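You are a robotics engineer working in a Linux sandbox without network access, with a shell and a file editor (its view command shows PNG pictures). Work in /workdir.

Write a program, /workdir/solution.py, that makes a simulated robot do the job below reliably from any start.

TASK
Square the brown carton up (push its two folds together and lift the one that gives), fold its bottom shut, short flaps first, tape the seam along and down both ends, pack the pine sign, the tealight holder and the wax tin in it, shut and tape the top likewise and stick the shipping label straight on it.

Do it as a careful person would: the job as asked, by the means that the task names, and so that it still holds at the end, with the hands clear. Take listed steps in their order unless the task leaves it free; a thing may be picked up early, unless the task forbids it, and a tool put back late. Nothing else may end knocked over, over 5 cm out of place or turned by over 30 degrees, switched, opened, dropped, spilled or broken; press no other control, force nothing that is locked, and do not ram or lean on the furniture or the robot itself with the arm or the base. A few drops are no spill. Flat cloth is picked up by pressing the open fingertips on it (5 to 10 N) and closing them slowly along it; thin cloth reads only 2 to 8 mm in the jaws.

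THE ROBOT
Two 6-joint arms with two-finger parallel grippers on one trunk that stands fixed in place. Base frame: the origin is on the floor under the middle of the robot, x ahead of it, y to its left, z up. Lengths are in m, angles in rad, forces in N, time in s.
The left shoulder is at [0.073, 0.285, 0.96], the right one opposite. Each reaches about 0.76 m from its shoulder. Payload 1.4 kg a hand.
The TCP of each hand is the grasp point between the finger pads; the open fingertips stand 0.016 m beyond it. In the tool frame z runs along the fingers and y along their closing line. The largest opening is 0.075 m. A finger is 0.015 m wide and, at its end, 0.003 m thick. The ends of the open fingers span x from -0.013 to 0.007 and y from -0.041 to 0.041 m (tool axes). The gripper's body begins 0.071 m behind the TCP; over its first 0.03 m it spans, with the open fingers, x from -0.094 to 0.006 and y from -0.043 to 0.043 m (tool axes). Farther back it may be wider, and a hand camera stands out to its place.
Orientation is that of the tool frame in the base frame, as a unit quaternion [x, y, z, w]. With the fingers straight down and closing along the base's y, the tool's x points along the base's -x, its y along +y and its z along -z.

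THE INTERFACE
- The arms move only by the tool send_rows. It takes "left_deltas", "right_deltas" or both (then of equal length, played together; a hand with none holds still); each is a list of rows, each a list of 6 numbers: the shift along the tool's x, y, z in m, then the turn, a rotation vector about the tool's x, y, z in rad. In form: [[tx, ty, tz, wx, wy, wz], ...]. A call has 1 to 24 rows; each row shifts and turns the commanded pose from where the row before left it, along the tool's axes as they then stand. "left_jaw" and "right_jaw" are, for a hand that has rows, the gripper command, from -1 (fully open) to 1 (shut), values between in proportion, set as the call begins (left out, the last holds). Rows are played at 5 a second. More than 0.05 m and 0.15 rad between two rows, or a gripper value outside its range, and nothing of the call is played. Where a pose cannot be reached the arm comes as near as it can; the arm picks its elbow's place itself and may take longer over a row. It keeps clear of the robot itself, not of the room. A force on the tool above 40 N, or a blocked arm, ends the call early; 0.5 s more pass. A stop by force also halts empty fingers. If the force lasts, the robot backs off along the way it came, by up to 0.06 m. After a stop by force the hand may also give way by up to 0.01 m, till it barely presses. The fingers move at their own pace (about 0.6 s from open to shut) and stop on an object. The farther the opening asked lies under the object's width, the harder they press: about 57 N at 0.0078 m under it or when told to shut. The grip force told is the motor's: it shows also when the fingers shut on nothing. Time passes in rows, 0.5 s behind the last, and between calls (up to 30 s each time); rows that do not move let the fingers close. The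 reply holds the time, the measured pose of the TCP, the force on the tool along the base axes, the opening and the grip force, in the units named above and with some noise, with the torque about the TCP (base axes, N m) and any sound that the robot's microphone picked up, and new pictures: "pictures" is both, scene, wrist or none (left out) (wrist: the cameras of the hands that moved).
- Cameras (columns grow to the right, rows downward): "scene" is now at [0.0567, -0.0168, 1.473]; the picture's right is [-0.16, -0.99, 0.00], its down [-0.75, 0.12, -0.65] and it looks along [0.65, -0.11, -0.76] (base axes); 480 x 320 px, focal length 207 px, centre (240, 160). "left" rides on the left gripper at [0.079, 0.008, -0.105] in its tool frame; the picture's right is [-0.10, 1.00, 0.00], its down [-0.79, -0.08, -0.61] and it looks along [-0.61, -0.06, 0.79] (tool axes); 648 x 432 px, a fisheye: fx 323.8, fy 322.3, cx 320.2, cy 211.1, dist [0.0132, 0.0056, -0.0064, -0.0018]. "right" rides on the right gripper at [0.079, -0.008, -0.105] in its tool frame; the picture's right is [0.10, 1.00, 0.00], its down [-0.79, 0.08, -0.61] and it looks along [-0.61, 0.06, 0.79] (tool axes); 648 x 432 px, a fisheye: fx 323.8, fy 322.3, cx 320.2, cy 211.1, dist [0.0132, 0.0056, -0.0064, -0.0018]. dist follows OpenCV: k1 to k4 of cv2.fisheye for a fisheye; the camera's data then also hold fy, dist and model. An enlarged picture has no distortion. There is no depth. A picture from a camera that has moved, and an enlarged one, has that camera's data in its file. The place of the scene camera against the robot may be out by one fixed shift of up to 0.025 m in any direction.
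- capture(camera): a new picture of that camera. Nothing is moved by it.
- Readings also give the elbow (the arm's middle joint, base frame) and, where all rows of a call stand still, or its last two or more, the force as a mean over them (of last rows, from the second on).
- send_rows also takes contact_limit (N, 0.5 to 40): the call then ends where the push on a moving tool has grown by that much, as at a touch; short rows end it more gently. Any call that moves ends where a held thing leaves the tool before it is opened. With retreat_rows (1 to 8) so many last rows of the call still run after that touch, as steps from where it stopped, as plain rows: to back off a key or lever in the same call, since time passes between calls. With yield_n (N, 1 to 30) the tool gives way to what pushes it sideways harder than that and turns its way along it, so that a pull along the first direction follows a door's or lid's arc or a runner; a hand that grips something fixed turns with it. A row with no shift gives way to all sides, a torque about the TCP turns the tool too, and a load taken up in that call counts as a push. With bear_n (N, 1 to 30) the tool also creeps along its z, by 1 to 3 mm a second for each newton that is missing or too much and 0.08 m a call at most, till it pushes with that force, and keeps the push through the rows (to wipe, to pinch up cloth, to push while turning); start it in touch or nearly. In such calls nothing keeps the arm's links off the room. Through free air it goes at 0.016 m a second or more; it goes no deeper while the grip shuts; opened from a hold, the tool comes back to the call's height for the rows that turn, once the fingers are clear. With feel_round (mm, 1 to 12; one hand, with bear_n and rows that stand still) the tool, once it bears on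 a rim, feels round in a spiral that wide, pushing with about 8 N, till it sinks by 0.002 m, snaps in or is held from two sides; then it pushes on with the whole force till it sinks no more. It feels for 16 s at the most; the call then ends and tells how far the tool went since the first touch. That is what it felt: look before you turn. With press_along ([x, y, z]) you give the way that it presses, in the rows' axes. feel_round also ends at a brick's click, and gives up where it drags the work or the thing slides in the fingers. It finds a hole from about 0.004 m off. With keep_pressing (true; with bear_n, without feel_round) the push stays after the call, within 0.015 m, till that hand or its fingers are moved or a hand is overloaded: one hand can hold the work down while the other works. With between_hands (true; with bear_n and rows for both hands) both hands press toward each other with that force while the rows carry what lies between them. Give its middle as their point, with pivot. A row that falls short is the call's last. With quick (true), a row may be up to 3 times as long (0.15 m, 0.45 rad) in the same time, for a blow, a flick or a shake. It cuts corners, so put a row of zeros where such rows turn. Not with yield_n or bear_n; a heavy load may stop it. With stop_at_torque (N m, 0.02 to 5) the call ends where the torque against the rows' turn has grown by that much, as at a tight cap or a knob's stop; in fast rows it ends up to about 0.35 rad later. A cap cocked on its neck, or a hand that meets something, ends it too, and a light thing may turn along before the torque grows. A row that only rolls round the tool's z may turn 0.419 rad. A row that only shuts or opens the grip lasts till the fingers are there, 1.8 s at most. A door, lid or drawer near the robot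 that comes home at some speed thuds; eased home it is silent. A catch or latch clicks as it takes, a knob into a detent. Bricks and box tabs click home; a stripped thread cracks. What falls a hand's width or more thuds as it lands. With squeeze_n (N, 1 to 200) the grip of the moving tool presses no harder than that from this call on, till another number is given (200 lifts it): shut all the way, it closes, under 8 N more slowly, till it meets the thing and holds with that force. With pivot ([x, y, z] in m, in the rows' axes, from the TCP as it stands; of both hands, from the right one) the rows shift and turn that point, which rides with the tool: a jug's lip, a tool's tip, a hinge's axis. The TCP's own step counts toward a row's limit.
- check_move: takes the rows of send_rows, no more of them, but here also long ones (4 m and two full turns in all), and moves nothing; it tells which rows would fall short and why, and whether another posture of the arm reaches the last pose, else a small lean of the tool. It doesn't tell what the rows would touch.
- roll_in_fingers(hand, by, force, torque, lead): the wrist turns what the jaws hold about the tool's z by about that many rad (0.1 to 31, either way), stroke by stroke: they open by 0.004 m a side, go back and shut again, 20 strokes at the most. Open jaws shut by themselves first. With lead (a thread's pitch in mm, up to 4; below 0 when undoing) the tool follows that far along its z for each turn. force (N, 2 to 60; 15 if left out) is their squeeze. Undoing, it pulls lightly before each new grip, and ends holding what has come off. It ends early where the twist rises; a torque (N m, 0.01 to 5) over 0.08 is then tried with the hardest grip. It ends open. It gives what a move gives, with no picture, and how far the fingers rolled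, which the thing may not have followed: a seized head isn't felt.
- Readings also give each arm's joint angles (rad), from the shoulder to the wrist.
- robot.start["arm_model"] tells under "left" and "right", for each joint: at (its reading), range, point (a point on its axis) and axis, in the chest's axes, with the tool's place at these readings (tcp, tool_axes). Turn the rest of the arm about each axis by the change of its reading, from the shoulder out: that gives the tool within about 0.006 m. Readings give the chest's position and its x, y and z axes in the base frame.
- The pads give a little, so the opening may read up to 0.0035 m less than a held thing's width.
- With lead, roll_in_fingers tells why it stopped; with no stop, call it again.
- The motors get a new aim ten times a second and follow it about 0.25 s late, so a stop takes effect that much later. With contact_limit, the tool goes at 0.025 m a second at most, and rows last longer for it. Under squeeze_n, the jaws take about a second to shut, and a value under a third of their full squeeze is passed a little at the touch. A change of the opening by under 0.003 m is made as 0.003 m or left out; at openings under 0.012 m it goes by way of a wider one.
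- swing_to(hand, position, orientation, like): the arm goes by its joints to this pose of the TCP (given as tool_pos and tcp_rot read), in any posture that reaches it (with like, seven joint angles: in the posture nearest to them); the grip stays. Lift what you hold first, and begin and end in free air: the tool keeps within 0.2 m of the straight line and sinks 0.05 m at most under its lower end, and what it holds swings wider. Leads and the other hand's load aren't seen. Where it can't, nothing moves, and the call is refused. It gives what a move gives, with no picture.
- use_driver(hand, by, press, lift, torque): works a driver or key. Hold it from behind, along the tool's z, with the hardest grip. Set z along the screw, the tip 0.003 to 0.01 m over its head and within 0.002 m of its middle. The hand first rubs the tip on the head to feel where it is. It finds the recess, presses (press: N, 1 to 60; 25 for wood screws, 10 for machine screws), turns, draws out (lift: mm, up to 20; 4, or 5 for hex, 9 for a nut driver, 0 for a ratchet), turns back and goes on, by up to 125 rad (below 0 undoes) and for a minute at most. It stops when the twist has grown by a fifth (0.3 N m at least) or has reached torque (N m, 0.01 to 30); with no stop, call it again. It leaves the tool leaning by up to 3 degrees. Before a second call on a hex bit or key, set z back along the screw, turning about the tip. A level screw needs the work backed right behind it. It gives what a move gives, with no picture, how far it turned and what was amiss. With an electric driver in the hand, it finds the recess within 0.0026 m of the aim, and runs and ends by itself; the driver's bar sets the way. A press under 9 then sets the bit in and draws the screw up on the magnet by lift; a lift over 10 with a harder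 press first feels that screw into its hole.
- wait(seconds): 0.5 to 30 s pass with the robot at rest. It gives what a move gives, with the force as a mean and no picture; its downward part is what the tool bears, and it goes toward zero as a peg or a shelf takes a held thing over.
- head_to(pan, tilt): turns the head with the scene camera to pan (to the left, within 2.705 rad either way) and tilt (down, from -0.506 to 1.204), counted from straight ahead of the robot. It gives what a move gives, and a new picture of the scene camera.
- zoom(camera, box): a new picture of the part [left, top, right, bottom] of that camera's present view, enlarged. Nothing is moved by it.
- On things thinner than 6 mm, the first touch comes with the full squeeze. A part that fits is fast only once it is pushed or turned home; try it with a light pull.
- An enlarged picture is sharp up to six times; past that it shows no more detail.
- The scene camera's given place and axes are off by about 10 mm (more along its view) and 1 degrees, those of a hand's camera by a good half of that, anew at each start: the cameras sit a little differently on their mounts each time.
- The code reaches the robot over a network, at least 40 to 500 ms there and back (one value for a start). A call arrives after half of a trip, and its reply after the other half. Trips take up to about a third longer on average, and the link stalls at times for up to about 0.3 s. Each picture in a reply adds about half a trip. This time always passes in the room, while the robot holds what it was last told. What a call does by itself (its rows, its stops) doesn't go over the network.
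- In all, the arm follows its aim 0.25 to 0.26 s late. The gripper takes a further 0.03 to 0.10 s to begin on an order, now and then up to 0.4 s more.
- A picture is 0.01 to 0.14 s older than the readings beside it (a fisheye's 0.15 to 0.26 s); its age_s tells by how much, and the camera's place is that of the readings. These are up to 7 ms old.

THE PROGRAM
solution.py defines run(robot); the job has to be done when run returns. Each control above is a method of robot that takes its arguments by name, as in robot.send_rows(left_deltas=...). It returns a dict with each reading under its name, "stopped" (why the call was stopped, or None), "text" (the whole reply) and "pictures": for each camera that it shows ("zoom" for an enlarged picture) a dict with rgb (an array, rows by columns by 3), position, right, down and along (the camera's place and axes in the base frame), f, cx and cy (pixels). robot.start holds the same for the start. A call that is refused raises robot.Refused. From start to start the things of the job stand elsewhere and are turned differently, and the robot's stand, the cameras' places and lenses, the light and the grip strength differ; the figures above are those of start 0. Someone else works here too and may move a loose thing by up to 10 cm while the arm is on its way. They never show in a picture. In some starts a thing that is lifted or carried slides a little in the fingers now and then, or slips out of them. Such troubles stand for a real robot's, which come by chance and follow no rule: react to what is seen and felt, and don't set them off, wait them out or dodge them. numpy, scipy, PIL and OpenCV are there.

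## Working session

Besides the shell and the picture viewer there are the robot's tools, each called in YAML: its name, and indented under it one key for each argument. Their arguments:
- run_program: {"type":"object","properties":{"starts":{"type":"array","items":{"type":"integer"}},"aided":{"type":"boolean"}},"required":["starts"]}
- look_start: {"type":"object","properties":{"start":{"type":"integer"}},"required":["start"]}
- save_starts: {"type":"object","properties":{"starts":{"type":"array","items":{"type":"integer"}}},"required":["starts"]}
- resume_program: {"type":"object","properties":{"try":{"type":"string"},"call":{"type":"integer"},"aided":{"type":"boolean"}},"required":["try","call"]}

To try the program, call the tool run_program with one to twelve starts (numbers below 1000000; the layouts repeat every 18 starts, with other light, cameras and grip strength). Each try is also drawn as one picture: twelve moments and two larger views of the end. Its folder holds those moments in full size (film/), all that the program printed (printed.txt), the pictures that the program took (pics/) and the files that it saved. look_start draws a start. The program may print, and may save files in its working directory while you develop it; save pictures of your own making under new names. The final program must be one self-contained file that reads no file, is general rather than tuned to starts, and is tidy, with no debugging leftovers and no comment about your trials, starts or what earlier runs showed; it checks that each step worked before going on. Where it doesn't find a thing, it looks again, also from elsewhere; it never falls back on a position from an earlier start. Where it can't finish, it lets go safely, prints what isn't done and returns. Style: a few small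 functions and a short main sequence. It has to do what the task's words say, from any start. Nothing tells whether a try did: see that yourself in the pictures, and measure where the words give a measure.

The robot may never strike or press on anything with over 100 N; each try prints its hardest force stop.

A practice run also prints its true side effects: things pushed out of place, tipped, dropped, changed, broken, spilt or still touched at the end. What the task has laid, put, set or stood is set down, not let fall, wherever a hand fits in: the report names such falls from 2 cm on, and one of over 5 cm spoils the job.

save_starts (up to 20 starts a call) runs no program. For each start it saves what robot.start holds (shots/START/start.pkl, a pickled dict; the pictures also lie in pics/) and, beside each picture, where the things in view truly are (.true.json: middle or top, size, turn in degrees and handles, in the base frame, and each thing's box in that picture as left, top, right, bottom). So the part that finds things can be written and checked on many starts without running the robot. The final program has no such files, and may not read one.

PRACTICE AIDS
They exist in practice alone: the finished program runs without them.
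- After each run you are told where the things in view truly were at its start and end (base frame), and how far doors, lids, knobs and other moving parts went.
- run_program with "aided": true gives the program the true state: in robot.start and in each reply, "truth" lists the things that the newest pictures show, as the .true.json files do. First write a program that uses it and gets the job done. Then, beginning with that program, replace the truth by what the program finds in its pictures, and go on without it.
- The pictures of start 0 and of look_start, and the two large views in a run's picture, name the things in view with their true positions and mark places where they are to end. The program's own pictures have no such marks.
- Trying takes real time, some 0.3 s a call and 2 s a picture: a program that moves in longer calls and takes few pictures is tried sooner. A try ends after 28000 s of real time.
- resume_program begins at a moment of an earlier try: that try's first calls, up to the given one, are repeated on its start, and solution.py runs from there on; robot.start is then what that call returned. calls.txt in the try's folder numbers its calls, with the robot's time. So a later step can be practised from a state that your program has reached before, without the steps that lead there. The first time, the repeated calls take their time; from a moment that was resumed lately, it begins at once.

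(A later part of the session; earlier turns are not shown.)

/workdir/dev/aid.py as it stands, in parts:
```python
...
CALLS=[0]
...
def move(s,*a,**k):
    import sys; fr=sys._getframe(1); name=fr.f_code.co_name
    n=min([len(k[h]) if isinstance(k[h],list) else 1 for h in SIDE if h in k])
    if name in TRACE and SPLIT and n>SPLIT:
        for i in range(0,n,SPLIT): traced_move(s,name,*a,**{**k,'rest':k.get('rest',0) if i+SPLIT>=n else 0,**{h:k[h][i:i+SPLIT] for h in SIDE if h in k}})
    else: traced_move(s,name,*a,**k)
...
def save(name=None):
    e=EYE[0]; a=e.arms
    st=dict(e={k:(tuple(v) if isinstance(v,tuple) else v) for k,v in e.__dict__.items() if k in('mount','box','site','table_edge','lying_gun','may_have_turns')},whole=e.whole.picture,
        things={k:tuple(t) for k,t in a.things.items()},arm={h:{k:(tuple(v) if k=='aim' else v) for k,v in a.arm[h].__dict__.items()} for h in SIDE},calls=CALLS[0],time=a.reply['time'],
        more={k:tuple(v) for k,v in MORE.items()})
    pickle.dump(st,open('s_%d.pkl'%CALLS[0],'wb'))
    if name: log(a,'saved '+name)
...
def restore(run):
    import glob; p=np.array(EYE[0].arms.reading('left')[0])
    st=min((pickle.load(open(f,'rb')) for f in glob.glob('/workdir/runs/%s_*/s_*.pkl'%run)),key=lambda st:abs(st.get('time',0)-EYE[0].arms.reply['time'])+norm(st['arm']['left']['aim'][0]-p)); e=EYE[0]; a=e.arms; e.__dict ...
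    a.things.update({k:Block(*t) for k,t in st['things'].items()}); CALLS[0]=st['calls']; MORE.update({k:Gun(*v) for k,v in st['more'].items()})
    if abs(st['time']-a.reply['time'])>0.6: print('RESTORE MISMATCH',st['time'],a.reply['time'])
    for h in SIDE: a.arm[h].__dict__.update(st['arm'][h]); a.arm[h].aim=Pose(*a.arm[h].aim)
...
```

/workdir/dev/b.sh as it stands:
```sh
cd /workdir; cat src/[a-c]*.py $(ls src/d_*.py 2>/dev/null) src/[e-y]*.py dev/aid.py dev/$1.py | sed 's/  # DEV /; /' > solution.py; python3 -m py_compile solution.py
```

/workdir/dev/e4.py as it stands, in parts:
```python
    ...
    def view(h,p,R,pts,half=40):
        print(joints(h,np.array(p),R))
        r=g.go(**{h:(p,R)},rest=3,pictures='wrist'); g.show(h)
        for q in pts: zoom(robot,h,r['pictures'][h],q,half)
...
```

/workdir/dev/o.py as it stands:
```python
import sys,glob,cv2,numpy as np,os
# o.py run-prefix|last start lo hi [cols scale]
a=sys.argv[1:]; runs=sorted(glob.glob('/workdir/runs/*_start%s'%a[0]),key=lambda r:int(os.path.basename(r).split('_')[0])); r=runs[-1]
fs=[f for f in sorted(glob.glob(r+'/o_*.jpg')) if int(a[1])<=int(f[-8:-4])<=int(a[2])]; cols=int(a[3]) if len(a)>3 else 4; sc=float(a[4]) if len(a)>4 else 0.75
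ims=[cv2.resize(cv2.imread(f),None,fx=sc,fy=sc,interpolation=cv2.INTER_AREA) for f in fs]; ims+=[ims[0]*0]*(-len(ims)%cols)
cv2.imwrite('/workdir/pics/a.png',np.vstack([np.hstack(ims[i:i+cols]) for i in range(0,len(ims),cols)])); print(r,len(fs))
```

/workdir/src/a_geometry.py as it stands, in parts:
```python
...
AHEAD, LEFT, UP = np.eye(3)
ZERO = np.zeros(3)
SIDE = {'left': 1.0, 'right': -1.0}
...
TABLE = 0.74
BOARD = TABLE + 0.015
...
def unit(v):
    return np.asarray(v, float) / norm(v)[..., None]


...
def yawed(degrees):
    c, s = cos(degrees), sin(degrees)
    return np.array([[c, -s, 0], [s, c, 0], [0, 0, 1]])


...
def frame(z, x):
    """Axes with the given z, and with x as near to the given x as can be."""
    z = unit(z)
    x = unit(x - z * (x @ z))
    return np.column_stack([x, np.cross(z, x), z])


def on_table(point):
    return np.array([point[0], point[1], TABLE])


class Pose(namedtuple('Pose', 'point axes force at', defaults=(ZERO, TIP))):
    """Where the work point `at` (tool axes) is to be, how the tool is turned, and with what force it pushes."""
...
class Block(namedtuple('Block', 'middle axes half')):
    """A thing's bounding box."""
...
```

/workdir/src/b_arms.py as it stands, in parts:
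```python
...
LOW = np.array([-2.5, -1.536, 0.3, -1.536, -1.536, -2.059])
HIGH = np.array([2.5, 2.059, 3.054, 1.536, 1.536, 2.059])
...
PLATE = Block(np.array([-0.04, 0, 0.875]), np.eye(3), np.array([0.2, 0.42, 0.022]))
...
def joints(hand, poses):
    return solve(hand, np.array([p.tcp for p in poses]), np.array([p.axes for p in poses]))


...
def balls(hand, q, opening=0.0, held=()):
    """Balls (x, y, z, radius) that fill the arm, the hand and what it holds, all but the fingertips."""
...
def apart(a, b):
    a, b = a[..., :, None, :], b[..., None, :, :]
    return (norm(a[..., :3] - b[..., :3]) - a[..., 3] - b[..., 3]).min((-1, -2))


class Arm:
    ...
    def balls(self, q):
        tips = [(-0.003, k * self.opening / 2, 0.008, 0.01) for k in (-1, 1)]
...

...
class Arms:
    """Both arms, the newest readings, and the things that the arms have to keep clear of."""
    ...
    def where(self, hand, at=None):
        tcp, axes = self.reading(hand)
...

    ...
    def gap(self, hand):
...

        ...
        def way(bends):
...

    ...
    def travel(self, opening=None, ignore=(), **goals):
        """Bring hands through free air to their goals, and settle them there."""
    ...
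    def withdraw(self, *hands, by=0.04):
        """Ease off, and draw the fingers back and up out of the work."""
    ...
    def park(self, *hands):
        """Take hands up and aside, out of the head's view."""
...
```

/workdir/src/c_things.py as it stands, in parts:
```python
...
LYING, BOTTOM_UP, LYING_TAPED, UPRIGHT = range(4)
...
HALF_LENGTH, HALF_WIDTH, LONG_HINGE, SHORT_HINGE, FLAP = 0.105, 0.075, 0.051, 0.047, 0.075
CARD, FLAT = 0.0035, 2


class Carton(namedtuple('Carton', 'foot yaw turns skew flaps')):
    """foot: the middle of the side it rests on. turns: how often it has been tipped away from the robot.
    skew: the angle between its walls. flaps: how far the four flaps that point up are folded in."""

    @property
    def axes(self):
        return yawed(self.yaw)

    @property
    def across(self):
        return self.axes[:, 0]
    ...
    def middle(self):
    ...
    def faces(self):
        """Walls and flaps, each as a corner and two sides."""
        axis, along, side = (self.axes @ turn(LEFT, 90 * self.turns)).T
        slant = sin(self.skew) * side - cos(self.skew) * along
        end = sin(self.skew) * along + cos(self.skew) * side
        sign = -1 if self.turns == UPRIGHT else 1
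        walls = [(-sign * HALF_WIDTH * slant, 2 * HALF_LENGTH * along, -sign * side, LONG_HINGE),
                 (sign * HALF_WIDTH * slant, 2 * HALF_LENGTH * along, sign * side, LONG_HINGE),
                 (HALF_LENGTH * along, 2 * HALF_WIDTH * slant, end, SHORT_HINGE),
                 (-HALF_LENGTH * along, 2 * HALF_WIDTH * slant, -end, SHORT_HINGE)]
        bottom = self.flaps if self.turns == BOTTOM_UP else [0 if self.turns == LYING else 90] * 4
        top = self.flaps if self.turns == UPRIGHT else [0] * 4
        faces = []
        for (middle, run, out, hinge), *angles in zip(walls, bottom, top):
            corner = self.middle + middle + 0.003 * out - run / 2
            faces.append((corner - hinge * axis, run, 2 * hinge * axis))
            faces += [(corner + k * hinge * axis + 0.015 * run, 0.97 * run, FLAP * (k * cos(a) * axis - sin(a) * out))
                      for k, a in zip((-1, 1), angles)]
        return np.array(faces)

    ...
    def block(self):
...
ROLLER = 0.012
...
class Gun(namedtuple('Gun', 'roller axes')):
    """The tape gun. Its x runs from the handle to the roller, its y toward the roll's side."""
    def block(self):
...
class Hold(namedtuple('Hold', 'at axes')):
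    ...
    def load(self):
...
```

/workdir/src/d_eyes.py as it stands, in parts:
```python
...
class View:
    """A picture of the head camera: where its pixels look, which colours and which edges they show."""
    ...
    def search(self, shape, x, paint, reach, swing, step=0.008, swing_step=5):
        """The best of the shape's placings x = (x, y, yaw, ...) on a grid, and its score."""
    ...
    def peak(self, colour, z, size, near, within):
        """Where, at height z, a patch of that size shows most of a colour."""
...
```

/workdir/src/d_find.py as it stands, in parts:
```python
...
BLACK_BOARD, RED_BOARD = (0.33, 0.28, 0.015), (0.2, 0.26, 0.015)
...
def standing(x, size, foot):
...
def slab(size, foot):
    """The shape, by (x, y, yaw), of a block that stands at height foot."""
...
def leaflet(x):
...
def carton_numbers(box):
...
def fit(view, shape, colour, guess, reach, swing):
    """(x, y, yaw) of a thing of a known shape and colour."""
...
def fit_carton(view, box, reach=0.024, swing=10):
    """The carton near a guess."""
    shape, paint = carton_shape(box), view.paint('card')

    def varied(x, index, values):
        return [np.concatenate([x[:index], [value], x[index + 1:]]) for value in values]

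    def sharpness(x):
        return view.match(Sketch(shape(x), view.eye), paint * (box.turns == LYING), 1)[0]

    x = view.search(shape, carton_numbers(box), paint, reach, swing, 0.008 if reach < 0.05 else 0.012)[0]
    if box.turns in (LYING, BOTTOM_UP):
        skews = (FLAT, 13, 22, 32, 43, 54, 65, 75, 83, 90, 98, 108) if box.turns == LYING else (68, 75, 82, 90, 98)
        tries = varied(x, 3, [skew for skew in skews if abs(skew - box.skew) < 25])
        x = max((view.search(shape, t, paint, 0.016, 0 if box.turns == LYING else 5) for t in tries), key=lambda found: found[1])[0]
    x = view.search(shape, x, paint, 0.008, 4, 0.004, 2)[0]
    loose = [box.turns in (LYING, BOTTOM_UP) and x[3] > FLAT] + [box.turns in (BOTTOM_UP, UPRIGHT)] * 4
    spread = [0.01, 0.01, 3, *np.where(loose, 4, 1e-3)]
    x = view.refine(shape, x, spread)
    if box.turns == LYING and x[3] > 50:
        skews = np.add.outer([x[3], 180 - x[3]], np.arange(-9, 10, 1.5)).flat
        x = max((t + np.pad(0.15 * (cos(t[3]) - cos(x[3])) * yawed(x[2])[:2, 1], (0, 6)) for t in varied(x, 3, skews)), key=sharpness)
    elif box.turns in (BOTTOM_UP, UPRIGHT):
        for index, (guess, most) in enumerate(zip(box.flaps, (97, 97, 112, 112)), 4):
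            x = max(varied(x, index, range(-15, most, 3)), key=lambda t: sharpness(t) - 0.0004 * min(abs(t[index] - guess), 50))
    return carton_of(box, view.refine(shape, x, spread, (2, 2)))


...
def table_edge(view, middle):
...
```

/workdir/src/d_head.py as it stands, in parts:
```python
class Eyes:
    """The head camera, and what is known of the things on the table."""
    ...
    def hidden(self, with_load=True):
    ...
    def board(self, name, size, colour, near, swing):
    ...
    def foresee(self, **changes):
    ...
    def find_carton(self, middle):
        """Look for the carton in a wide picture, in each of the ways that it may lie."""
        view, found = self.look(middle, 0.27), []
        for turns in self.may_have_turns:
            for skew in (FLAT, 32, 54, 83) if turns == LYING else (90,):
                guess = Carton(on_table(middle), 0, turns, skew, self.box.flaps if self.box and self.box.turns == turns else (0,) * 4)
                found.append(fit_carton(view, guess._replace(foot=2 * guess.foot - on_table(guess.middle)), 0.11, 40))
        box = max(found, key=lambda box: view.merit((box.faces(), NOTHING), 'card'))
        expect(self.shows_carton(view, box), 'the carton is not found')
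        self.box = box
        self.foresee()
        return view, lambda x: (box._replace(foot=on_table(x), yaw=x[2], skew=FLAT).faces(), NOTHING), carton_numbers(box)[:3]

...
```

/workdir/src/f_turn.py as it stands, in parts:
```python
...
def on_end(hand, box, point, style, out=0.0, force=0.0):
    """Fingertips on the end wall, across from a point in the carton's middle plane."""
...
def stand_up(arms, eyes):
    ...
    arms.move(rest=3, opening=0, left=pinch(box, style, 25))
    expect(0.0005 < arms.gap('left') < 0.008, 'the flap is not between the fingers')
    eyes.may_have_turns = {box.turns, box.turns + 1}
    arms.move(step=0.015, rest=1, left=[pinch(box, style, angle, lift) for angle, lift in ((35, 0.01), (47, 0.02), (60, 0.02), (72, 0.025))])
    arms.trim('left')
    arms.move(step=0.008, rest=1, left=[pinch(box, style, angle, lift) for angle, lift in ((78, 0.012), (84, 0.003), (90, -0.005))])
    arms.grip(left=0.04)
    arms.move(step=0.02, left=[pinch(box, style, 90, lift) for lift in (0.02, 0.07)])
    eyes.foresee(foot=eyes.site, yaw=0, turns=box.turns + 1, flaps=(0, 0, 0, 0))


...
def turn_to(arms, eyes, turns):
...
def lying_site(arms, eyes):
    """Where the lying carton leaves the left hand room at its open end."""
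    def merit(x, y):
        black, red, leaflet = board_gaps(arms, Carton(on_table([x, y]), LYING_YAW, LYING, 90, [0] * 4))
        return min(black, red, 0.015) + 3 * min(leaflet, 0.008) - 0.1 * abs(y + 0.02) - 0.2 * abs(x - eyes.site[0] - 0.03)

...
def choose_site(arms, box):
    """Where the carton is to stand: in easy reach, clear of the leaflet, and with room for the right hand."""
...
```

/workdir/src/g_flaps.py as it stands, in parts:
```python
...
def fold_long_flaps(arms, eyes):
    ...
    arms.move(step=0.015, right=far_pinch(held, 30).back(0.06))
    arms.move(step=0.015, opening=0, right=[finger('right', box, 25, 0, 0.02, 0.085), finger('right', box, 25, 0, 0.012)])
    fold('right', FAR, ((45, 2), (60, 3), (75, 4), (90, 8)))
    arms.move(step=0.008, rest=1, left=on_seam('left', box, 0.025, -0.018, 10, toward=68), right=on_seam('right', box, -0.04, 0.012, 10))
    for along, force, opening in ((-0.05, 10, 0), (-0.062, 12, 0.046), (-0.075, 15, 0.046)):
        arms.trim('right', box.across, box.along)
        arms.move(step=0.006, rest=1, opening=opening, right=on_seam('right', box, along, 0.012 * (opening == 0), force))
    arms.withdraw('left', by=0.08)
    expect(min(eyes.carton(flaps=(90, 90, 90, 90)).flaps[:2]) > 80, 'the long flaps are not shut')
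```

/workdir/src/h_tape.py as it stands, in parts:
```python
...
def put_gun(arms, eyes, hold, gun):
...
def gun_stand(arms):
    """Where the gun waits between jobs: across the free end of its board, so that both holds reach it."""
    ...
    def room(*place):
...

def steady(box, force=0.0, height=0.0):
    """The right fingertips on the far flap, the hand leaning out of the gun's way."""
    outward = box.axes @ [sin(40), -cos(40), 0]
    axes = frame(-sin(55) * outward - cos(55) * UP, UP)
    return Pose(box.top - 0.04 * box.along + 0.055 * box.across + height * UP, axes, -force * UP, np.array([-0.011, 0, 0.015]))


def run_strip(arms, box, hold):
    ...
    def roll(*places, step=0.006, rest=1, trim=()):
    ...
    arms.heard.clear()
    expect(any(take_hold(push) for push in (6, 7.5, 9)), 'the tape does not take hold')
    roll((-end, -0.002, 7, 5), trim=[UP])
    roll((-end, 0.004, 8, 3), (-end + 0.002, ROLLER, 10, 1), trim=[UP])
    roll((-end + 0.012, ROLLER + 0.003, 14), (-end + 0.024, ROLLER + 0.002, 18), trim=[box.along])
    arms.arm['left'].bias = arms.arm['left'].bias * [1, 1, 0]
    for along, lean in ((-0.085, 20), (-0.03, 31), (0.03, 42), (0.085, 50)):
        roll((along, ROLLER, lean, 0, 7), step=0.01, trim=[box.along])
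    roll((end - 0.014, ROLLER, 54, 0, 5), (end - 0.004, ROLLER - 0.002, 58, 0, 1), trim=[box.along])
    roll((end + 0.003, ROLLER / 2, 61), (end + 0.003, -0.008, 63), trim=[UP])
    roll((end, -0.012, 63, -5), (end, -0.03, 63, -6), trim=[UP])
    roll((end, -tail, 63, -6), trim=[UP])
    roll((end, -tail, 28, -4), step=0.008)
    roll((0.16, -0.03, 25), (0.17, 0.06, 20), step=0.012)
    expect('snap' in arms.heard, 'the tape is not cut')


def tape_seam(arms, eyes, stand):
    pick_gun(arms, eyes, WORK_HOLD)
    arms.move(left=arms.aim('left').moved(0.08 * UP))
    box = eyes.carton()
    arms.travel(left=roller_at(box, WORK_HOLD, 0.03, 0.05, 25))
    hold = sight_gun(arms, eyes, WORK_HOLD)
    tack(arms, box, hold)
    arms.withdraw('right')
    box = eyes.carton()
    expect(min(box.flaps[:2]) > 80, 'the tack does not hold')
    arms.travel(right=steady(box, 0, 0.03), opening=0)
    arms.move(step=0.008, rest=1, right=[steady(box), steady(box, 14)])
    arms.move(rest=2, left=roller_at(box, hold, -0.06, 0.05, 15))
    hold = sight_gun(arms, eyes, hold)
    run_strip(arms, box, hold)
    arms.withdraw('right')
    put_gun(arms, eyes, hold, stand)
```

View /workdir/pics/a.png

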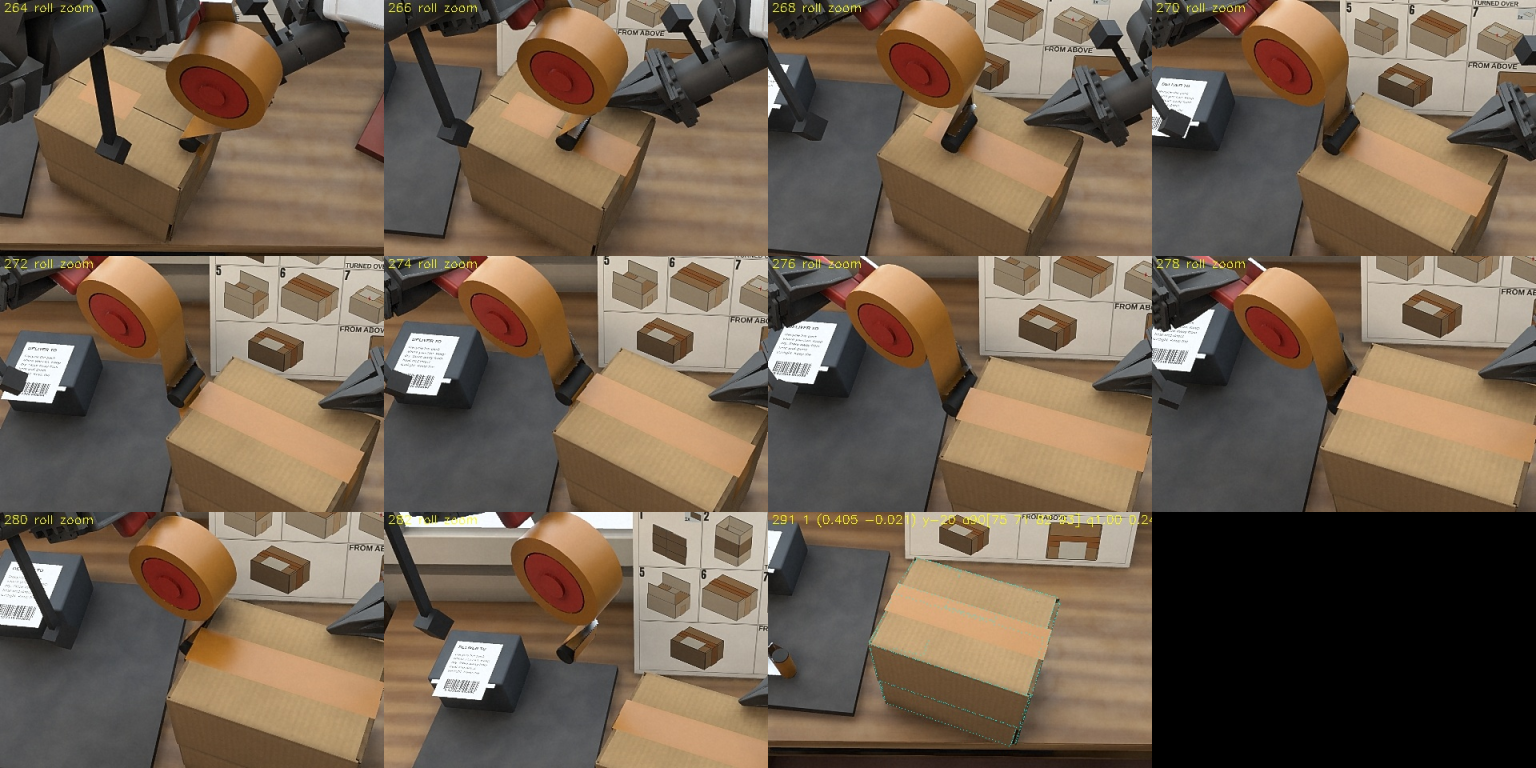

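```bash
cd /workdir && python3 - <<'E'
s=open('src/h_tape.py').read()
s=s.replace('''def steady(box, force=0.0, height=0.0):
    """The right fingertips on the far flap, the hand leaning out of the gun's way."""''','''def steady(box, force=0.0, height=0.0, across=0.055):
    """The right fingertips on the shut flaps, the hand leaning out of the gun's way."""''')
s=s.replace("0.055 * box.across + height * UP, axes, -force * UP","across * box.across + height * UP, axes, -force * UP")
s=s.replace('''    roll((end - 0.014, ROLLER, 54, 0, 5), (end - 0.004, ROLLER - 0.002, 58, 0, 1), trim=[box.along])
    roll((end + 0.003, ROLLER / 2, 61), (end + 0.003, -0.008, 63), trim=[UP])
    roll((end, -0.012, 63, -5), (end, -0.03, 63, -6), trim=[UP])
    roll((end, -tail, 63, -6), trim=[UP])
''','''    arms.move(step=0.015, right=[steady(box, *how) for how in ((0,), (0, 0.012), (0, 0.012, 0.004), (0, 0, 0.004), (14, 0, 0.004))])
    roll((end - 0.02, ROLLER, 54, 0, 5), (end - 0.012, ROLLER, 58), trim=[box.along])
    roll((end - 0.002, ROLLER / 2, 61), (end, -0.008, 63), trim=[UP])
    roll((end, -0.01, 63, -5), (end, -0.03, 63, -6), trim=[UP])
    roll((end, -tail, 63, -6), trim=[UP])
''')
s=s.replace('''    arms.withdraw('right')
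    put_gun(arms, eyes, hold, stand)''','''    arms.withdraw('right')
    put_gun(arms, eyes, hold, stand)
    eyes.foresee(flaps=SHUT, taped=True)''')
open('src/h_tape.py','w').write(s)
s=open('src/c_things.py').read()
s=s.replace("CARD, FLAT = 0.0035, 2","CARD, FLAT = 0.0035, 2\nOPEN, SHUT = (0, 0, 0, 0), (90, 90, 90, 90)")
s=s.replace("'foot yaw turns skew flaps')):","'foot yaw turns skew flaps taped', defaults=(90, OPEN, False))):")
s=s.replace("flaps: how far the four flaps that point up are folded in.\"\"\"","flaps: how far the four flaps that point up are folded in; taped: whether for good.\"\"\"")
s=s.replace("else [0 if self.turns == LYING else 90] * 4","else OPEN if self.turns == LYING else SHUT").replace("else [0] * 4","else OPEN")
open('src/c_things.py','w').write(s)
s=open('src/d_find.py').read()
s=s.replace("""    x = view.search(shape, carton_numbers(box), paint, reach, swing, 0.008 if reach < 0.05 else 0.012)[0]
    if box.turns in (LYING, BOTTOM_UP):""","""    shears, folds = box.turns in (LYING, BOTTOM_UP) and not box.taped, box.turns in (BOTTOM_UP, UPRIGHT) and not box.taped
    x = view.search(shape, carton_numbers(box), paint, reach, swing, 0.008 if reach < 0.05 else 0.012)[0]
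    if shears:""")
s=s.replace("""    loose = [box.turns in (LYING, BOTTOM_UP) and x[3] > FLAT] + [box.turns in (BOTTOM_UP, UPRIGHT)] * 4
    spread = [0.01, 0.01, 3, *np.where(loose, 4, 1e-3)]""","""    spread = [0.01, 0.01, 3, *np.where([shears and x[3] > FLAT] + [folds] * 4, 4, 1e-3)]""")
s=s.replace("    elif box.turns in (BOTTOM_UP, UPRIGHT):","    elif folds:")
open('src/d_find.py','w').write(s)
s=open('src/f_turn.py').read()
s=s.replace("turns=box.turns + 1, flaps=(0, 0, 0, 0))","turns=box.turns + 1, flaps=OPEN, taped=False)").replace(", 90, [0] * 4)",")")
open('src/f_turn.py','w').write(s)
s=open('src/g_flaps.py').read()
s=s.replace("flaps=(90, 90, 90, 90)","flaps=SHUT")
open('src/g_flaps.py','w').write(s)
s=open('src/d_head.py').read()
s=s.replace("""                guess = Carton(on_table(middle), 0, turns, skew, self.box.flaps if self.box and self.box.turns == turns else (0,) * 4)
""","""                guess = self.box if self.box and self.box.turns == turns else Carton(ZERO, 0, turns)
                guess = guess._replace(foot=on_table(middle), skew=skew)
""")
open('src/d_head.py','w').write(s)
s=open('dev/aid.py').read()
s+='''
def peek(arms,hand,eye,target,name='peek'):
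    """wrist camera at eye looking at target"""
    c=np.array([0.079,0,-0.105]); v=unit(np.array([-0.61,0,0.79])); C=frame(v,np.array([0.79,0,0.61])); best_=None
    for spin in range(0,360,20):
        R=frame(target-eye,UP+0.01*AHEAD)@yawed(spin)@C.T; p=Pose(eye,R,ZERO,c); r=arms.room(opening=0,**{hand:[p]})
        if best_ is None or r>best_[0]: best_=r,p
    if best_[0]<0: print('peek no room',best_[0]); return
    arms.travel(opening=0,**{hand:best_[1]}); im=arms.robot.capture(camera=hand)['pictures'][hand]['rgb']; im=cv2.resize(im[56:376,84:564],(480,320)); im=(255*(im/255)**0.7).astype(np.uint8)
    cv2.putText(im,'%d %s %s'%(CALLS[0],name,hand),(4,14),0,0.5,(255,255,0),1); cv2.imwrite('o_%04d.jpg'%CALLS[0],im[...,::-1])
def ends(arms,eyes):
    b=eyes.box
    for h in SIDE: peek(arms,h,b.top+SIDE[h]*0.29*b.along+0.07*UP-0.03*b.across,b.top+SIDE[h]*0.105*b.along-0.03*UP)
    arms.park()
'''
open('dev/aid.py','w').write(s)
E
cat > dev/m3.py <<'E'
TRACE={'lay_down','stand_up'}; SHOW='zoom'; FORCES=False; SPLIT=1
def main(arms,eyes):
    restore('110'); eyes.foresee(flaps=SHUT,taped=True); ends(arms,eyes)
    turn_to(arms,eyes,UPRIGHT); save('f')
E
sh dev/b.sh m3
```

```text
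(no output)
```

resume_program:
  try: "110_start4"
  call: 291
  aided: true

```text
start 4: the program ran to its end; ended at 677 s after 100 calls; force stops 0; side effects: none; picture: runs/111_start4/film.png
truly, at the start (base frame, m): pine sign middle [0.517, -0.491, 0.764], turned -33.0 degrees; brown carton inside top [0.453, -0.12, 0.818], turned -94.0 degrees; tealight holder middle [0.49, -0.618, 0.775], turned -39.0 degrees; wax tin middle [0.409, -0.562, 0.769], turned -35.0 degrees; shipping label middle [0.588, 0.34, 0.83], turned -95.0 degrees; brown carton left bottom flap middle [0.415, -0.087, 0.748], turned to 0.0 degrees (shut 90.0, open 0.0); brown carton front bottom flap middle [0.409, -0.117, 0.742], turned to 0.0 degrees (shut 90.0, open 0.0); brown carton left wall middle [0.499, -0.093, 0.748], turned to 2.0 degrees (shut 90.0, open 0.0); brown carton back bottom flap middle [0.399, -0.266, 0.751], turned to 0.0 degrees (shut 90.0, open 0.0); red work board middle [0.477, -0.548, 0.747], turned -35.0 degrees; brown carton right bottom flap middle [0.4, -0.297, 0.744], turned to -0.0 degrees (shut 90.0, open 0.0); brown carton left top flap middle [0.584, -0.099, 0.748], turned to 0.0 degrees (shut 90.0, open 0.0); brown carton back wall middle [0.487, -0.272, 0.751], turned to 178.0 degrees (shut 90.0, open 0.0); red tape gun middle [0.504, 0.207, 0.784], turned -5.0 degrees; black work board middle [0.516, 0.274, 0.747], turned -95.0 degrees
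truly, at the end (base frame, m): brown carton middle [0.501, 0.005, 0.792], turned -90.0 degrees; pine sign middle [0.517, -0.491, 0.764], turned -33.0 degrees; tealight holder middle [0.49, -0.618, 0.775], turned -39.0 degrees; shipping label middle [0.588, 0.34, 0.83], turned -95.0 degrees; brown carton right wall middle [0.424, -0.101, 0.793], turned to 90.3 degrees (shut 90.0, open 0.0); brown carton right top flap middle [0.424, -0.101, 0.878], turned to 1.0 degrees (shut 90.0, open 0.0); brown carton right bottom flap middle [0.424, -0.063, 0.746], turned to 89.9 degrees (shut 90.0, open 0.0); brown carton front top flap middle [0.502, 0.005, 0.881], turned to -1.1 degrees (shut 90.0, open 0.0); brown carton left top flap middle [0.425, 0.112, 0.878], turned to 1.0 degrees (shut 90.0, open 0.0); brown carton back wall middle [0.347, 0.006, 0.793], turned to 89.7 degrees (shut 90.0, open 0.0); brown carton back top flap middle [0.349, 0.006, 0.882], turned to 0.9 degrees (shut 90.0, open 0.0); brown carton back bottom flap middle [0.385, 0.006, 0.742], turned to 89.7 degrees (shut 90.0, open 0.0); brown carton front bottom flap middle [0.463, 0.005, 0.742], turned to 90.2 degrees (shut 90.0, open 0.0); brown carton left wall middle [0.425, 0.112, 0.793], turned to 90.3 degrees (shut 90.0, open 0.0); brown carton left bottom flap middle [0.424, 0.074, 0.746], turned to 89.9 degrees (shut 90.0, open 0.0); carton leaflet middle [0.745, -0.124, 0.873], turned -92.0 degrees
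truly, parts that move: brown carton left bottom flap turns from 90 (shut) to 0 (open) degrees: 0 at the start, 0 to 93.5 on the way, 89.9 at the end; brown carton front bottom flap turns from 90 (shut) to 0 (open) degrees: 0 at the start, 0 to 90.5 on the way, 90.2 at the end; brown carton left wall turns from 90 (shut) to 0 (open) degrees: 2 at the start, 2 to 90.4 on the way, 90.3 at the end; brown carton back bottom flap turns from 90 (shut) to 0 (open) degrees: 0 at the start, 0 to 90.5 on the way, 89.7 at the end; brown carton right bottom flap turns from 90 (shut) to 0 (open) degrees: -0 at the start, -0 to 93.4 on the way, 89.9 at the end; brown carton left top flap turns from 90 (shut) to 0 (open) degrees: 0 at the start, 0 to 7.8 on the way, 1 at the end; brown carton back wall turns from 90 (shut) to 0 (open) degrees: 178 at the start, 89.6 to 178 on the way, 89.7 at the end; brown carton right wall turns from 90 (shut) to 0 (open) degrees: 90.4 at the start, 90.3 to 90.4 on the way, 90.3 at the end
 a90[90 90 92 93] OFF 9 -2 0.023
 583 #324  .lay_d L(10 9 -3) R(-6 1 -9) T 2 (0.430 -0.019) y1 a90 OFF -26 -3 0.067
 585 #326  .lay_d L(21 28 -19) R(4 -21 -18) T 2 (0.483 -0.011) y-7 a90
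 588 #328  .lay_d L(22 33 -17) R(2 -24 -28) T 2 (0.483 -0.011) y-7 a90
 590 #330  .lay_d L(23 37 -20) R(-5 -22 -28) T 2 (0.483 -0.012) y-7 a90
 593 #332  .lay_d L(22 37 -58) R(-10 -30 -61) T 2 (0.483 -0.012) y-7 a90
 595 #334  .lay_d L(14 24 -46) R(-10 -16 -53) T 2 (0.483 -0.012) y-7 a90
 597 #336  .lay_d L(1 2 -4) R(3 -3 -3) T 2 (0.491 -0.009) y-7 a90
 597 #337 BOX 2 (0.493 -0.011) y-7 a90 TRUE 2 (0.491 -0.009) y-7 a90
 597 #337 > slide
 597 #338 BOX 2 (0.495 -0.011) y-7 a90 TRUE 2 (0.491 -0.009) y-7 a90
 597 #339 BOX 2 (0.495 -0.011) y-7 a90 TRUE 2 (0.491 -0.009) y-7 a90
 610 #342 BOX 2 (0.495 -0.011) y-7 a90 TRUE 2 (0.491 -0.009) y-7 a90
 618 #347 BOX 2 (0.479 -0.026) y-12 a90 TRUE 2 (0.476 -0.024) y-12 a90
 618 #348 BOX 2 (0.480 -0.026) y-12 a90 TRUE 2 (0.476 -0.024) y-12 a90
 624 #350 BOX 2 (0.480 -0.026) y-12 a90 TRUE 2 (0.476 -0.024) y-12 a90
 632 #355 BOX 2 (0.486 -0.028) y-18 a90 TRUE 2 (0.482 -0.025) y-19 a90
 632 #355 > stand_up
 632 #356 BOX 2 (0.486 -0.028) y-19 a90 TRUE 2 (0.482 -0.025) y-19 a90
(0.035, 30, 1) 0.02
 632 #357 BOX 2 (0.486 -0.028) y-19 a90 TRUE 2 (0.482 -0.025) y-19 a90
 638 #359 BOX 2 (0.486 -0.028) y-19 a90 TRUE 2 (0.482 -0.025) y-19 a90
 641 #361  .stand L(-4 3 -2) T 2 (0.482 -0.025) y-19 a90
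 645 #364  .stand L(-3 1 4) T 2 (0.496 -0.033) y-20 a90 OFF 5 0 0.004
 647 #366  .stand L(-6 1 -1) T 2 (0.505 -0.031) y-17 a90 OFF 19 -0 0.012
 649 #368  .stand L(-6 1 -4) T 2 (0.512 -0.030) y-14 a90 OFF 31 -0 0.015
 651 #370  .stand L(-3 0 0) T 2 (0.512 -0.026) y-14 a91 OFF 39 2 0.018
 653 #372  .stand L(-5 0 9) T 3 (0.472 -0.018) y-10 a90[ 1 -1  1  1] OFF -38 4 0.053
 655 #374  .stand L(-7 0 11) T 3 (0.429 -0.014) y-6 a90[ 1 -1  1  1] OFF -25 5 0.077
 657 #376  .stand L(-5 0 0) T 3 (0.388 -0.010) y-3 a90[ 1 -1  1  1] OFF -13 5 0.101
 659 #378  .stand L(-3 1 1) T 3 (0.353 0.001) y1 a90[ 1 -2  1  1] OFF -1 6 0.111
 661 #380  .stand L(-1 0 0) T 3 (0.377 0.002) y0 a90[ 1 -2  1  1] OFF 1 5 0.094
 664 #382  .stand L(-2 0 -1) T 3 (0.402 0.001) y1 a90[ 1 -2  1  1] OFF 3 6 0.077
 666 #384  .stand L(-1 0 -2) T 3 (0.426 0.002) y0 a90[ 1 -2  1  1] OFF 4 5 0.057
 671 #387  .stand L(-4 3 -12) T 3 (0.424 0.005) y-0 a90[ 1 -1  1  1]
 672 #389  .stand L(1 1 15) T 3 (0.424 0.005) y-0 a90[ 1 -1  1  1]
 672 #390 BOX 3 (0.427 0.004) y-1 a90[ 6 -4  0  0]
 672 #390 saved f
```

```bash
cd /workdir && head -22 runs/111_start4/printed.txt | cut -c1-170; python3 dev/o.py 4 292 328 4 0.8
```

```text
 544 #299 BOX 1 (0.405 -0.021) y-20 a90[90 90 90 90] ?
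 544 #299 > slide
 563 #309 BOX 1 (0.449 -0.009) y3 a90[90 90 90 90]
 563 #309 > lay_down
{'left': (42, 20, 180), 'right': (24, 30, 0)} [0.007, 0.012]
 574 #316  .lay_d L(-6 -1 -5) R(0 3 0) T 1 (0.444 -0.007) y2 a90[90 90 92 93]
 576 #318  .lay_d L(-3 0 -3) R(-1 4 0) T 1 (0.445 -0.009) y3 a90[90 90 92 93]
 579 #320  .lay_d L(5 7 -4) R(1 -2 -2) T 1 (0.441 -0.009) y5 a90[90 90 92 93]
 581 #322  .lay_d L(12 9 -1) R(-5 0 -6) T 1 (0.442 -0.012) y6 a90[90 90 92 93] OFF 9 -2 0.023
 583 #324  .lay_d L(10 9 -3) R(-6 1 -9) T 2 (0.430 -0.019) y1 a90 OFF -26 -3 0.067
 585 #326  .lay_d L(21 28 -19) R(4 -21 -18) T 2 (0.483 -0.011) y-7 a90
 588 #328  .lay_d L(22 33 -17) R(2 -24 -28) T 2 (0.483 -0.011) y-7 a90
 590 #330  .lay_d L(23 37 -20) R(-5 -22 -28) T 2 (0.483 -0.012) y-7 a90
 593 #332  .lay_d L(22 37 -58) R(-10 -30 -61) T 2 (0.483 -0.012) y-7 a90
 595 #334  .lay_d L(14 24 -46) R(-10 -16 -53) T 2 (0.483 -0.012) y-7 a90
 597 #336  .lay_d L(1 2 -4) R(3 -3 -3) T 2 (0.491 -0.009) y-7 a90
 597 #337 BOX 2 (0.493 -0.011) y-7 a90 TRUE 2 (0.491 -0.009) y-7 a90
 597 #337 > slide
 597 #338 BOX 2 (0.495 -0.011) y-7 a90 TRUE 2 (0.491 -0.009) y-7 a90
 597 #339 BOX 2 (0.495 -0.011) y-7 a90 TRUE 2 (0.491 -0.009) y-7 a90
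 610 #342 BOX 2 (0.495 -0.011) y-7 a90 TRUE 2 (0.491 -0.009) y-7 a90
 618 #347 BOX 2 (0.479 -0.026) y-12 a90 TRUE 2 (0.476 -0.024) y-12 a90
/workdir/runs/111_start4 17
```

View /workdir/pics/a.png

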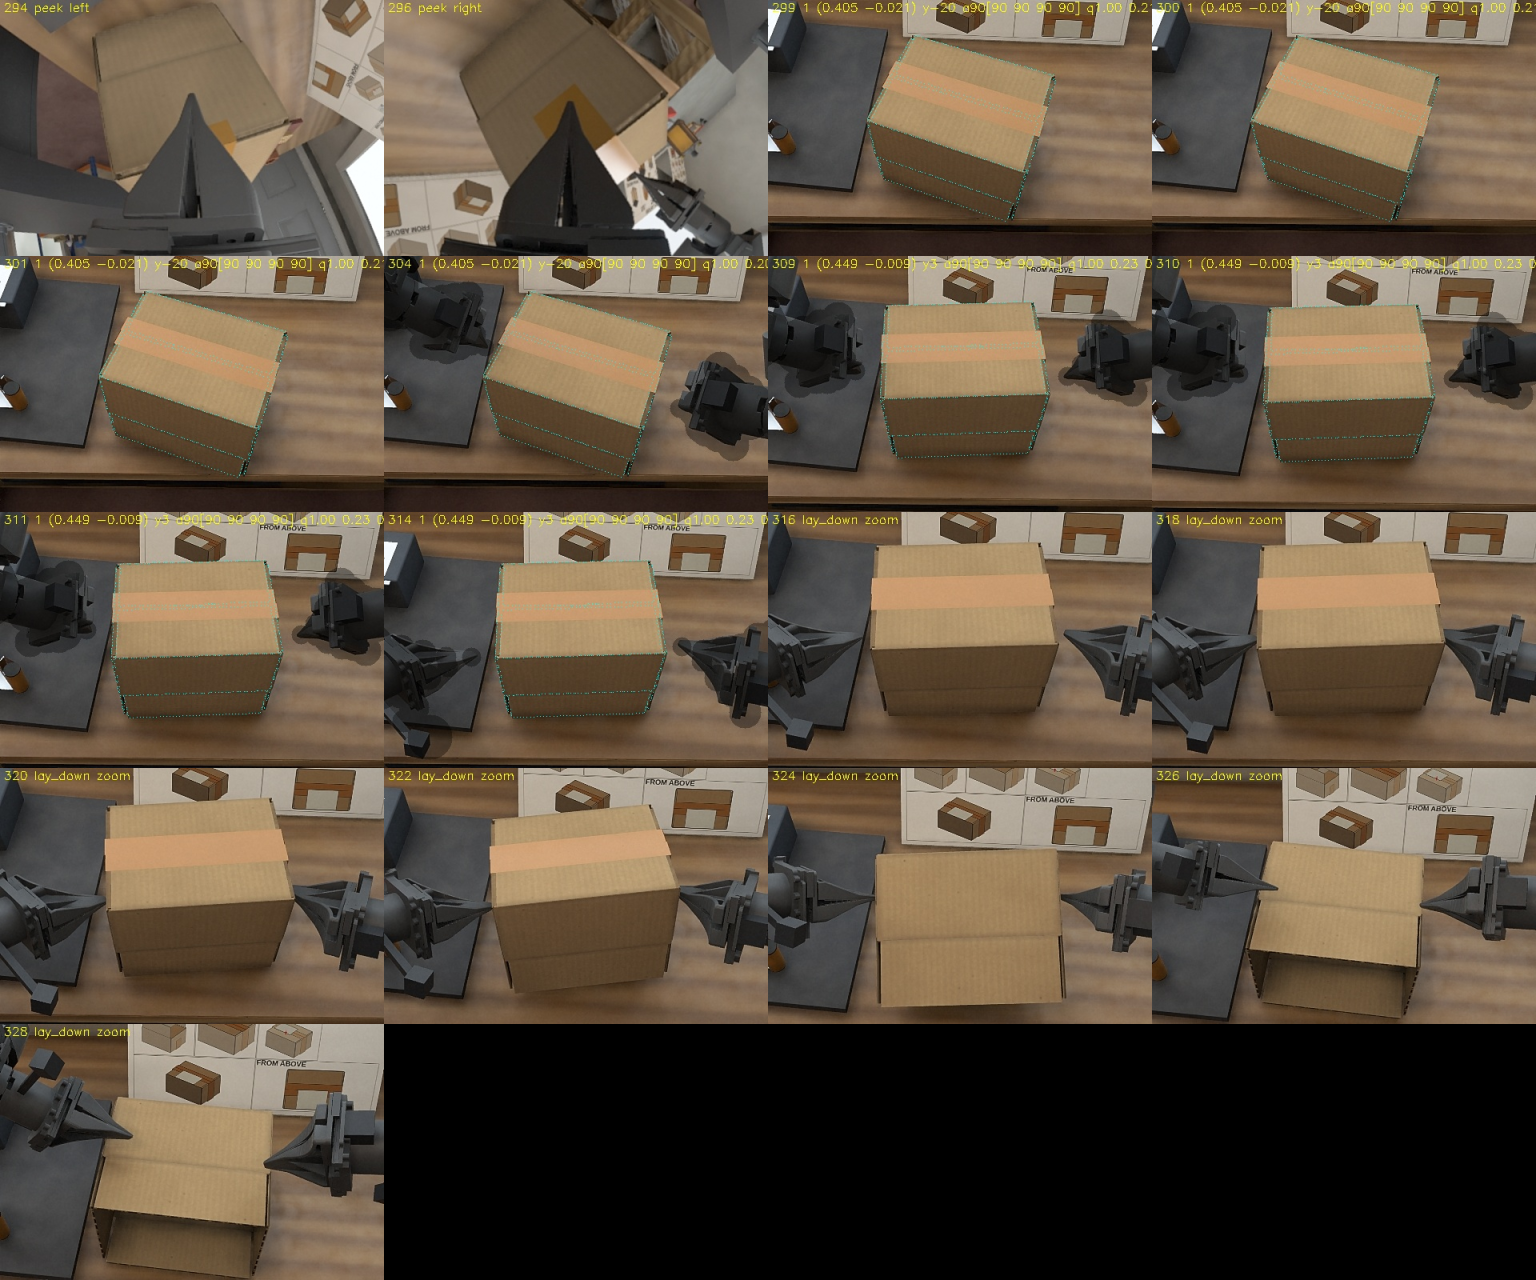

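```bash
cd /workdir && cat dev/lay.py | cut -c1-250
```

```text
import json,numpy as np
for i in range(18):
    th={}
    for c in ('scene','left','right'):
        for t in json.load(open(f'shots/{i}/pics/000_{c}.true.json'))['things']: th.setdefault(t['name'],t)
    t=th['brown carton inside']; a=np.radians(t['yaw']+90); f=np.array([np.cos(a),np.sin(a)]); s=np.array([-f[1],f[0]])
    c=np.array(t['top'][:2])+0.045*f
    g=lambda n:(np.round(th[n]['centre'][:2],2).tolist(),int(th[n]['yaw'])) if n in th else None
    print(i,'c',c.round(2),int(t['yaw']+90),'Ay %.2f Cy %.2f'%((c+.105*s)[1],(c-.255*s)[1]),'blk',g('black work board'),'gun',g('red tape gun'),'lab',g('shipping label'),'red',g('red work board'))
```

```bash
cd /workdir && cat > dev/lo.py <<'E'
exec(open('/workdir/dev/off.py').read())
import json,types
def layout(i):
    st=pickle.load(open(f'/workdir/shots/{i}/start.pkl','rb')); arms=Arms(types.SimpleNamespace(start=st)); e=Eyes(None,arms)
    try:
        d=pickle.load(open(f'/workdir/dev/lay{i}.pkl','rb'))
    except FileNotFoundError:
        th={}
        for c in ('scene','left','right'):
            for t in json.load(open(f'/workdir/shots/{i}/pics/000_{c}.true.json'))['things']: th.setdefault(t['name'],t)
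        v=View(st['pictures']['scene'],np.zeros(6),None,e.hidden()); t=th['brown carton inside']; yaw=t['yaw']+90; c=on_table(np.array(t['top'])+0.045*yawed(yaw)[:,0]); box=Carton(c,yaw,0,2)
        b=th['black work board']; r=th['red work board']; T=arms.things
        T['black board']=board=standing([*b['centre'][:2],b['yaw']+90],BLACK_BOARD,TABLE); T['red board']=standing([*r['centre'][:2],r['yaw']],RED_BOARD,TABLE)
        T['feeder']=Block(board.middle + board.axes @ [0.083, 0.072, 0.045], board.axes, np.array([0.069, 0.06, 0.0375]))
        T['leaflet']=leaflet(fit(v, leaflet_shape, 'grey', [box.middle[0] + 0.2, box.middle[1], 0], 0.13, 5))
        stand=gun_stand(arms); T['gun']=stand.block()
        d=dict(things={k:tuple(t) for k,t in T.items()},edge=table_edge(v,box.middle),box=tuple(box),stand=tuple(stand),th=th); pickle.dump(d,open(f'/workdir/dev/lay{i}.pkl','wb'))
    arms.things.update({k:Block(*t) for k,t in d['things'].items()}); e.table_edge=d['edge']; e.box=Carton(*d['box']); e.site=choose_site(arms,e.box); e.stand=Gun(*d['stand']); e.th=d['th']
    return arms,e
def why(arms,hand,poses,ignore=('carton',),opening=0):
    q,m=joints(hand,poses); b=balls(hand,q,opening,arms.arm[hand].held); lim=np.minimum(q-LOW,HIGH-q).min(0)
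    out={'J%d'%(lim.argmin()+1):lim.min()/6,'reach':m.min()/6+1e-6,'table':(b[...,2]-TABLE-b[...,3]).min(),'plate':(PLATE.gap(b[...,:3])-b[...,3]).min(),'self':apart(b[...,:2,:],b[...,11:,:]).min()}
    out.update({n:(t.gap(b[...,:3])-b[...,3]).min() for n,t in arms.things.items() if n not in ignore}); k=min(out,key=out.get); return '%s %.0f'%(k[:5],1000*out[k])
E
cat > dev/f4.py <<'E'
exec(open('dev/lo.py').read())
for i in range(18):
    arms,e=layout(i); ls=lying_site(arms,e); print(i,'edge %.2f'%e.table_edge,'site',e.site[:2].round(3),'ly',ls[:2].round(3),end=' | ')
    for yaw in (0,-20):
      for hand in SIDE:
        box=Carton(e.site,yaw,1); res=[]
        for t0 in (0,15,30,45):
          for spin in (0,180):
            way=[on_end(hand,box._replace(yaw=yaw+k*(-20-yaw)),(1-k)*(box.middle-0.03*box.across)+k*(ls-0.01*AHEAD+0.108*UP)+l*UP,(26,t0+60*k,spin),o) for k,l,o in ((0,0,0.025),(0,0,0),(0.5,0.05,0),(1,0,0),(1,0,0.025))]
            res.append((arms.room(['carton'],**{hand:way}),t0,spin,why(arms,hand,way)))
        print(hand[0],max(res)[1:],end=' ')
    print()
E
python3 dev/f4.py
```

```text
Traceback (most recent call last):
  File "<string>", line 6, in layout
FileNotFoundError: [Errno 2] No such file or directory: '/workdir/dev/lay0.pkl'

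During handling of the above exception, another exception occurred:

Traceback (most recent call last):
  File "/workdir/dev/f4.py", line 3, in <module>
    arms,e=layout(i); ls=lying_site(arms,e); print(i,'edge %.2f'%e.table_edge,'site',e.site[:2].round(3),'ly',ls[:2].round(3),end=' | ')
           ~~~~~~^^^
  File "<string>", line 12, in layout
KeyError: 'black work board'
```

```bash
cd /workdir && python3 - <<'E'
s=open('dev/lo.py').read()
s=s.replace("""b=th['black work board']; r=th['red work board']; T=arms.things""","""T=arms.things
        def seen(name,size,col,near,swing,add):
            if name in th: return {'centre':th[name]['centre'],'yaw':th[name]['yaw']}
            x=fit(v,slab(size,TABLE),col,[*v.peak(col,BOARD,0.22,near,(0.28,0.32))[:2],0],0.08,swing); print('(seen',name,x.round(2),')'); return {'centre':x,'yaw':x[2]-add}
        b=seen('black work board',BLACK_BOARD,'black',(0.5,0.38),30,90); r=seen('red work board',RED_BOARD,'maroon',(0.45,-0.4),90,0)""")
open('dev/lo.py','w').write(s)
E
python3 dev/f4.py
```

```text
(seen black work board [ 0.66  0.69 -1.28] )
0 edge 0.27 site [0.377 0.03 ] ly [ 0.407 -0.02 ] | l (30, 180, 'J4 25') r (45, 0, 'J3 33') l (30, 180, 'J4 25') r (45, 0, 'J3 -12') 
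(seen red work board [ 0.51 -0.43 35.05] )
1 edge 0.22 site [0.389 0.03 ] ly [ 0.394 -0.02 ] | l (30, 0, 'J6 3') r (45, 0, 'J3 41') l (15, 180, 'gun 3') r (45, 0, 'J3 -5') 
2 edge 0.27 site [ 0.383 -0.02 ] ly [ 0.413 -0.03 ] | l (30, 0, 'gun -7') r (45, 0, 'J3 37') l (15, 0, 'J6 -4') r (45, 0, 'J3 -25') 
(seen black work board [ 0.49  0.42 -2.5 ] )
3 edge 0.24 site [0.376 0.03 ] ly [ 0.406 -0.02 ] | l (30, 180, 'gun 23') r (45, 0, 'J3 32') l (30, 180, 'gun 14') r (45, 0, 'J3 -12') 
4 edge 0.29 site [ 0.44 -0.01] ly [ 0.47 -0.02] | l (15, 180, 'gun -5') r (45, 0, 'table 56') l (0, 180, 'gun 2') r (45, 0, 'J3 13') 
(seen black work board [0.52 0.46 3.6 ] )
5 edge 0.27 site [0.378 0.03 ] ly [ 0.408 -0.02 ] | l (30, 180, 'J4 24') r (45, 0, 'J3 33') l (30, 180, 'J4 24') r (45, 0, 'J3 -11') 
6 edge 0.37 site [0.4  0.03] ly [ 0.43 -0.02] | l (15, 180, 'gun 7') r (45, 0, 'J3 48') l (15, 180, 'gun -5') r (45, 0, 'J3 0') 
7 edge 0.29 site [ 0.406 -0.02 ] ly [ 0.436 -0.03 ] | l (30, 0, 'J6 6') r (45, 0, 'J3 53') l (0, 180, 'gun -1') r (45, 0, 'J3 -10') 
(seen black work board [0.39 0.41 0.32] )
8 edge 0.19 site [0.38 0.03] ly [ 0.375 -0.02 ] | l (30, 0, 'J6 5') r (45, 0, 'J3 35') l (30, 180, 'gun 30') r (45, 0, 'J3 -10') 
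(seen black work board [0.49 0.32 0.05] )
9 edge 0.24 site [0.382 0.03 ] ly [ 0.412 -0.02 ] | l (30, 0, 'gun -4') r (45, 0, 'J3 36') l (30, 180, 'gun -14') r (45, 0, 'J3 -9') 
(seen red work board [  0.38  -0.32 -59.48] )
10 edge 0.19 site [0.375 0.03 ] ly [ 0.37 -0.  ] | l (30, 180, 'J4 39') r (45, 0, 'J3 31') l (30, 180, 'J5 31') r (45, 0, 'J3 -13') 
11 edge 0.25 site [0.38 0.03] ly [ 0.41 -0.02] | l (30, 0, 'J6 2') r (45, 0, 'J3 35') l (15, 180, 'gun 10') r (45, 0, 'J3 -10') 
(seen black work board [ 0.49  0.32 -9.24] )
12 edge 0.25 site [0.378 0.03 ] ly [ 0.408 -0.02 ] | l (30, 0, 'gun -10') r (45, 0, 'J3 33') l (30, 180, 'gun -14') r (45, 0, 'J3 -11') 
(seen black work board [ 0.53  0.23 -6.84] )
(seen red work board [  0.48  -0.45 -73.22] )
13 edge 0.28 site [ 0.396 -0.05 ] ly [ 0.426 -0.05 ] | l (30, 180, 'gun -13') r (45, 0, 'J6 35') l (0, 180, 'gun -4') r (45, 180, 'J6 -12') 
(seen black work board [0.21 0.29 1.22] )
14 edge 0.21 site [ 0.36 -0.  ] ly [ 0.35 -0.02] | l (45, 180, 'feede 25') r (45, 0, 'J3 21') l (30, 180, 'J5 31') r (45, 0, 'J3 -33') 
(seen black work board [ 0.24  0.24 13.28] )
(seen red work board [ 0.36 -0.52 -0.34] )
15 edge 0.21 site [ 0.38 -0.03] ly [ 0.36 -0.06] | l (45, 180, 'feede 28') r (45, 0, 'J3 37') l (45, 180, 'J4 40') r (45, 0, 'J3 -29') 
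(seen red work board [ 0.48 -0.36 96.  ] )
16 edge 0.20 site [0.35 0.03] ly [ 0.335 -0.02 ] | l (45, 0, 'gun 4') r (45, 0, 'J3 15') l (15, 180, 'gun 3') r (45, 0, 'J3 -25') 
(seen black work board [0.26 0.29 1.08] )
17 edge 0.21 site [ 0.38 -0.  ] ly [ 0.405 -0.02 ] | l (30, 180, 'feede 24') r (45, 0, 'J3 35') l (30, 180, 'feede 25') r (45, 0, 'J3 -21') 
```

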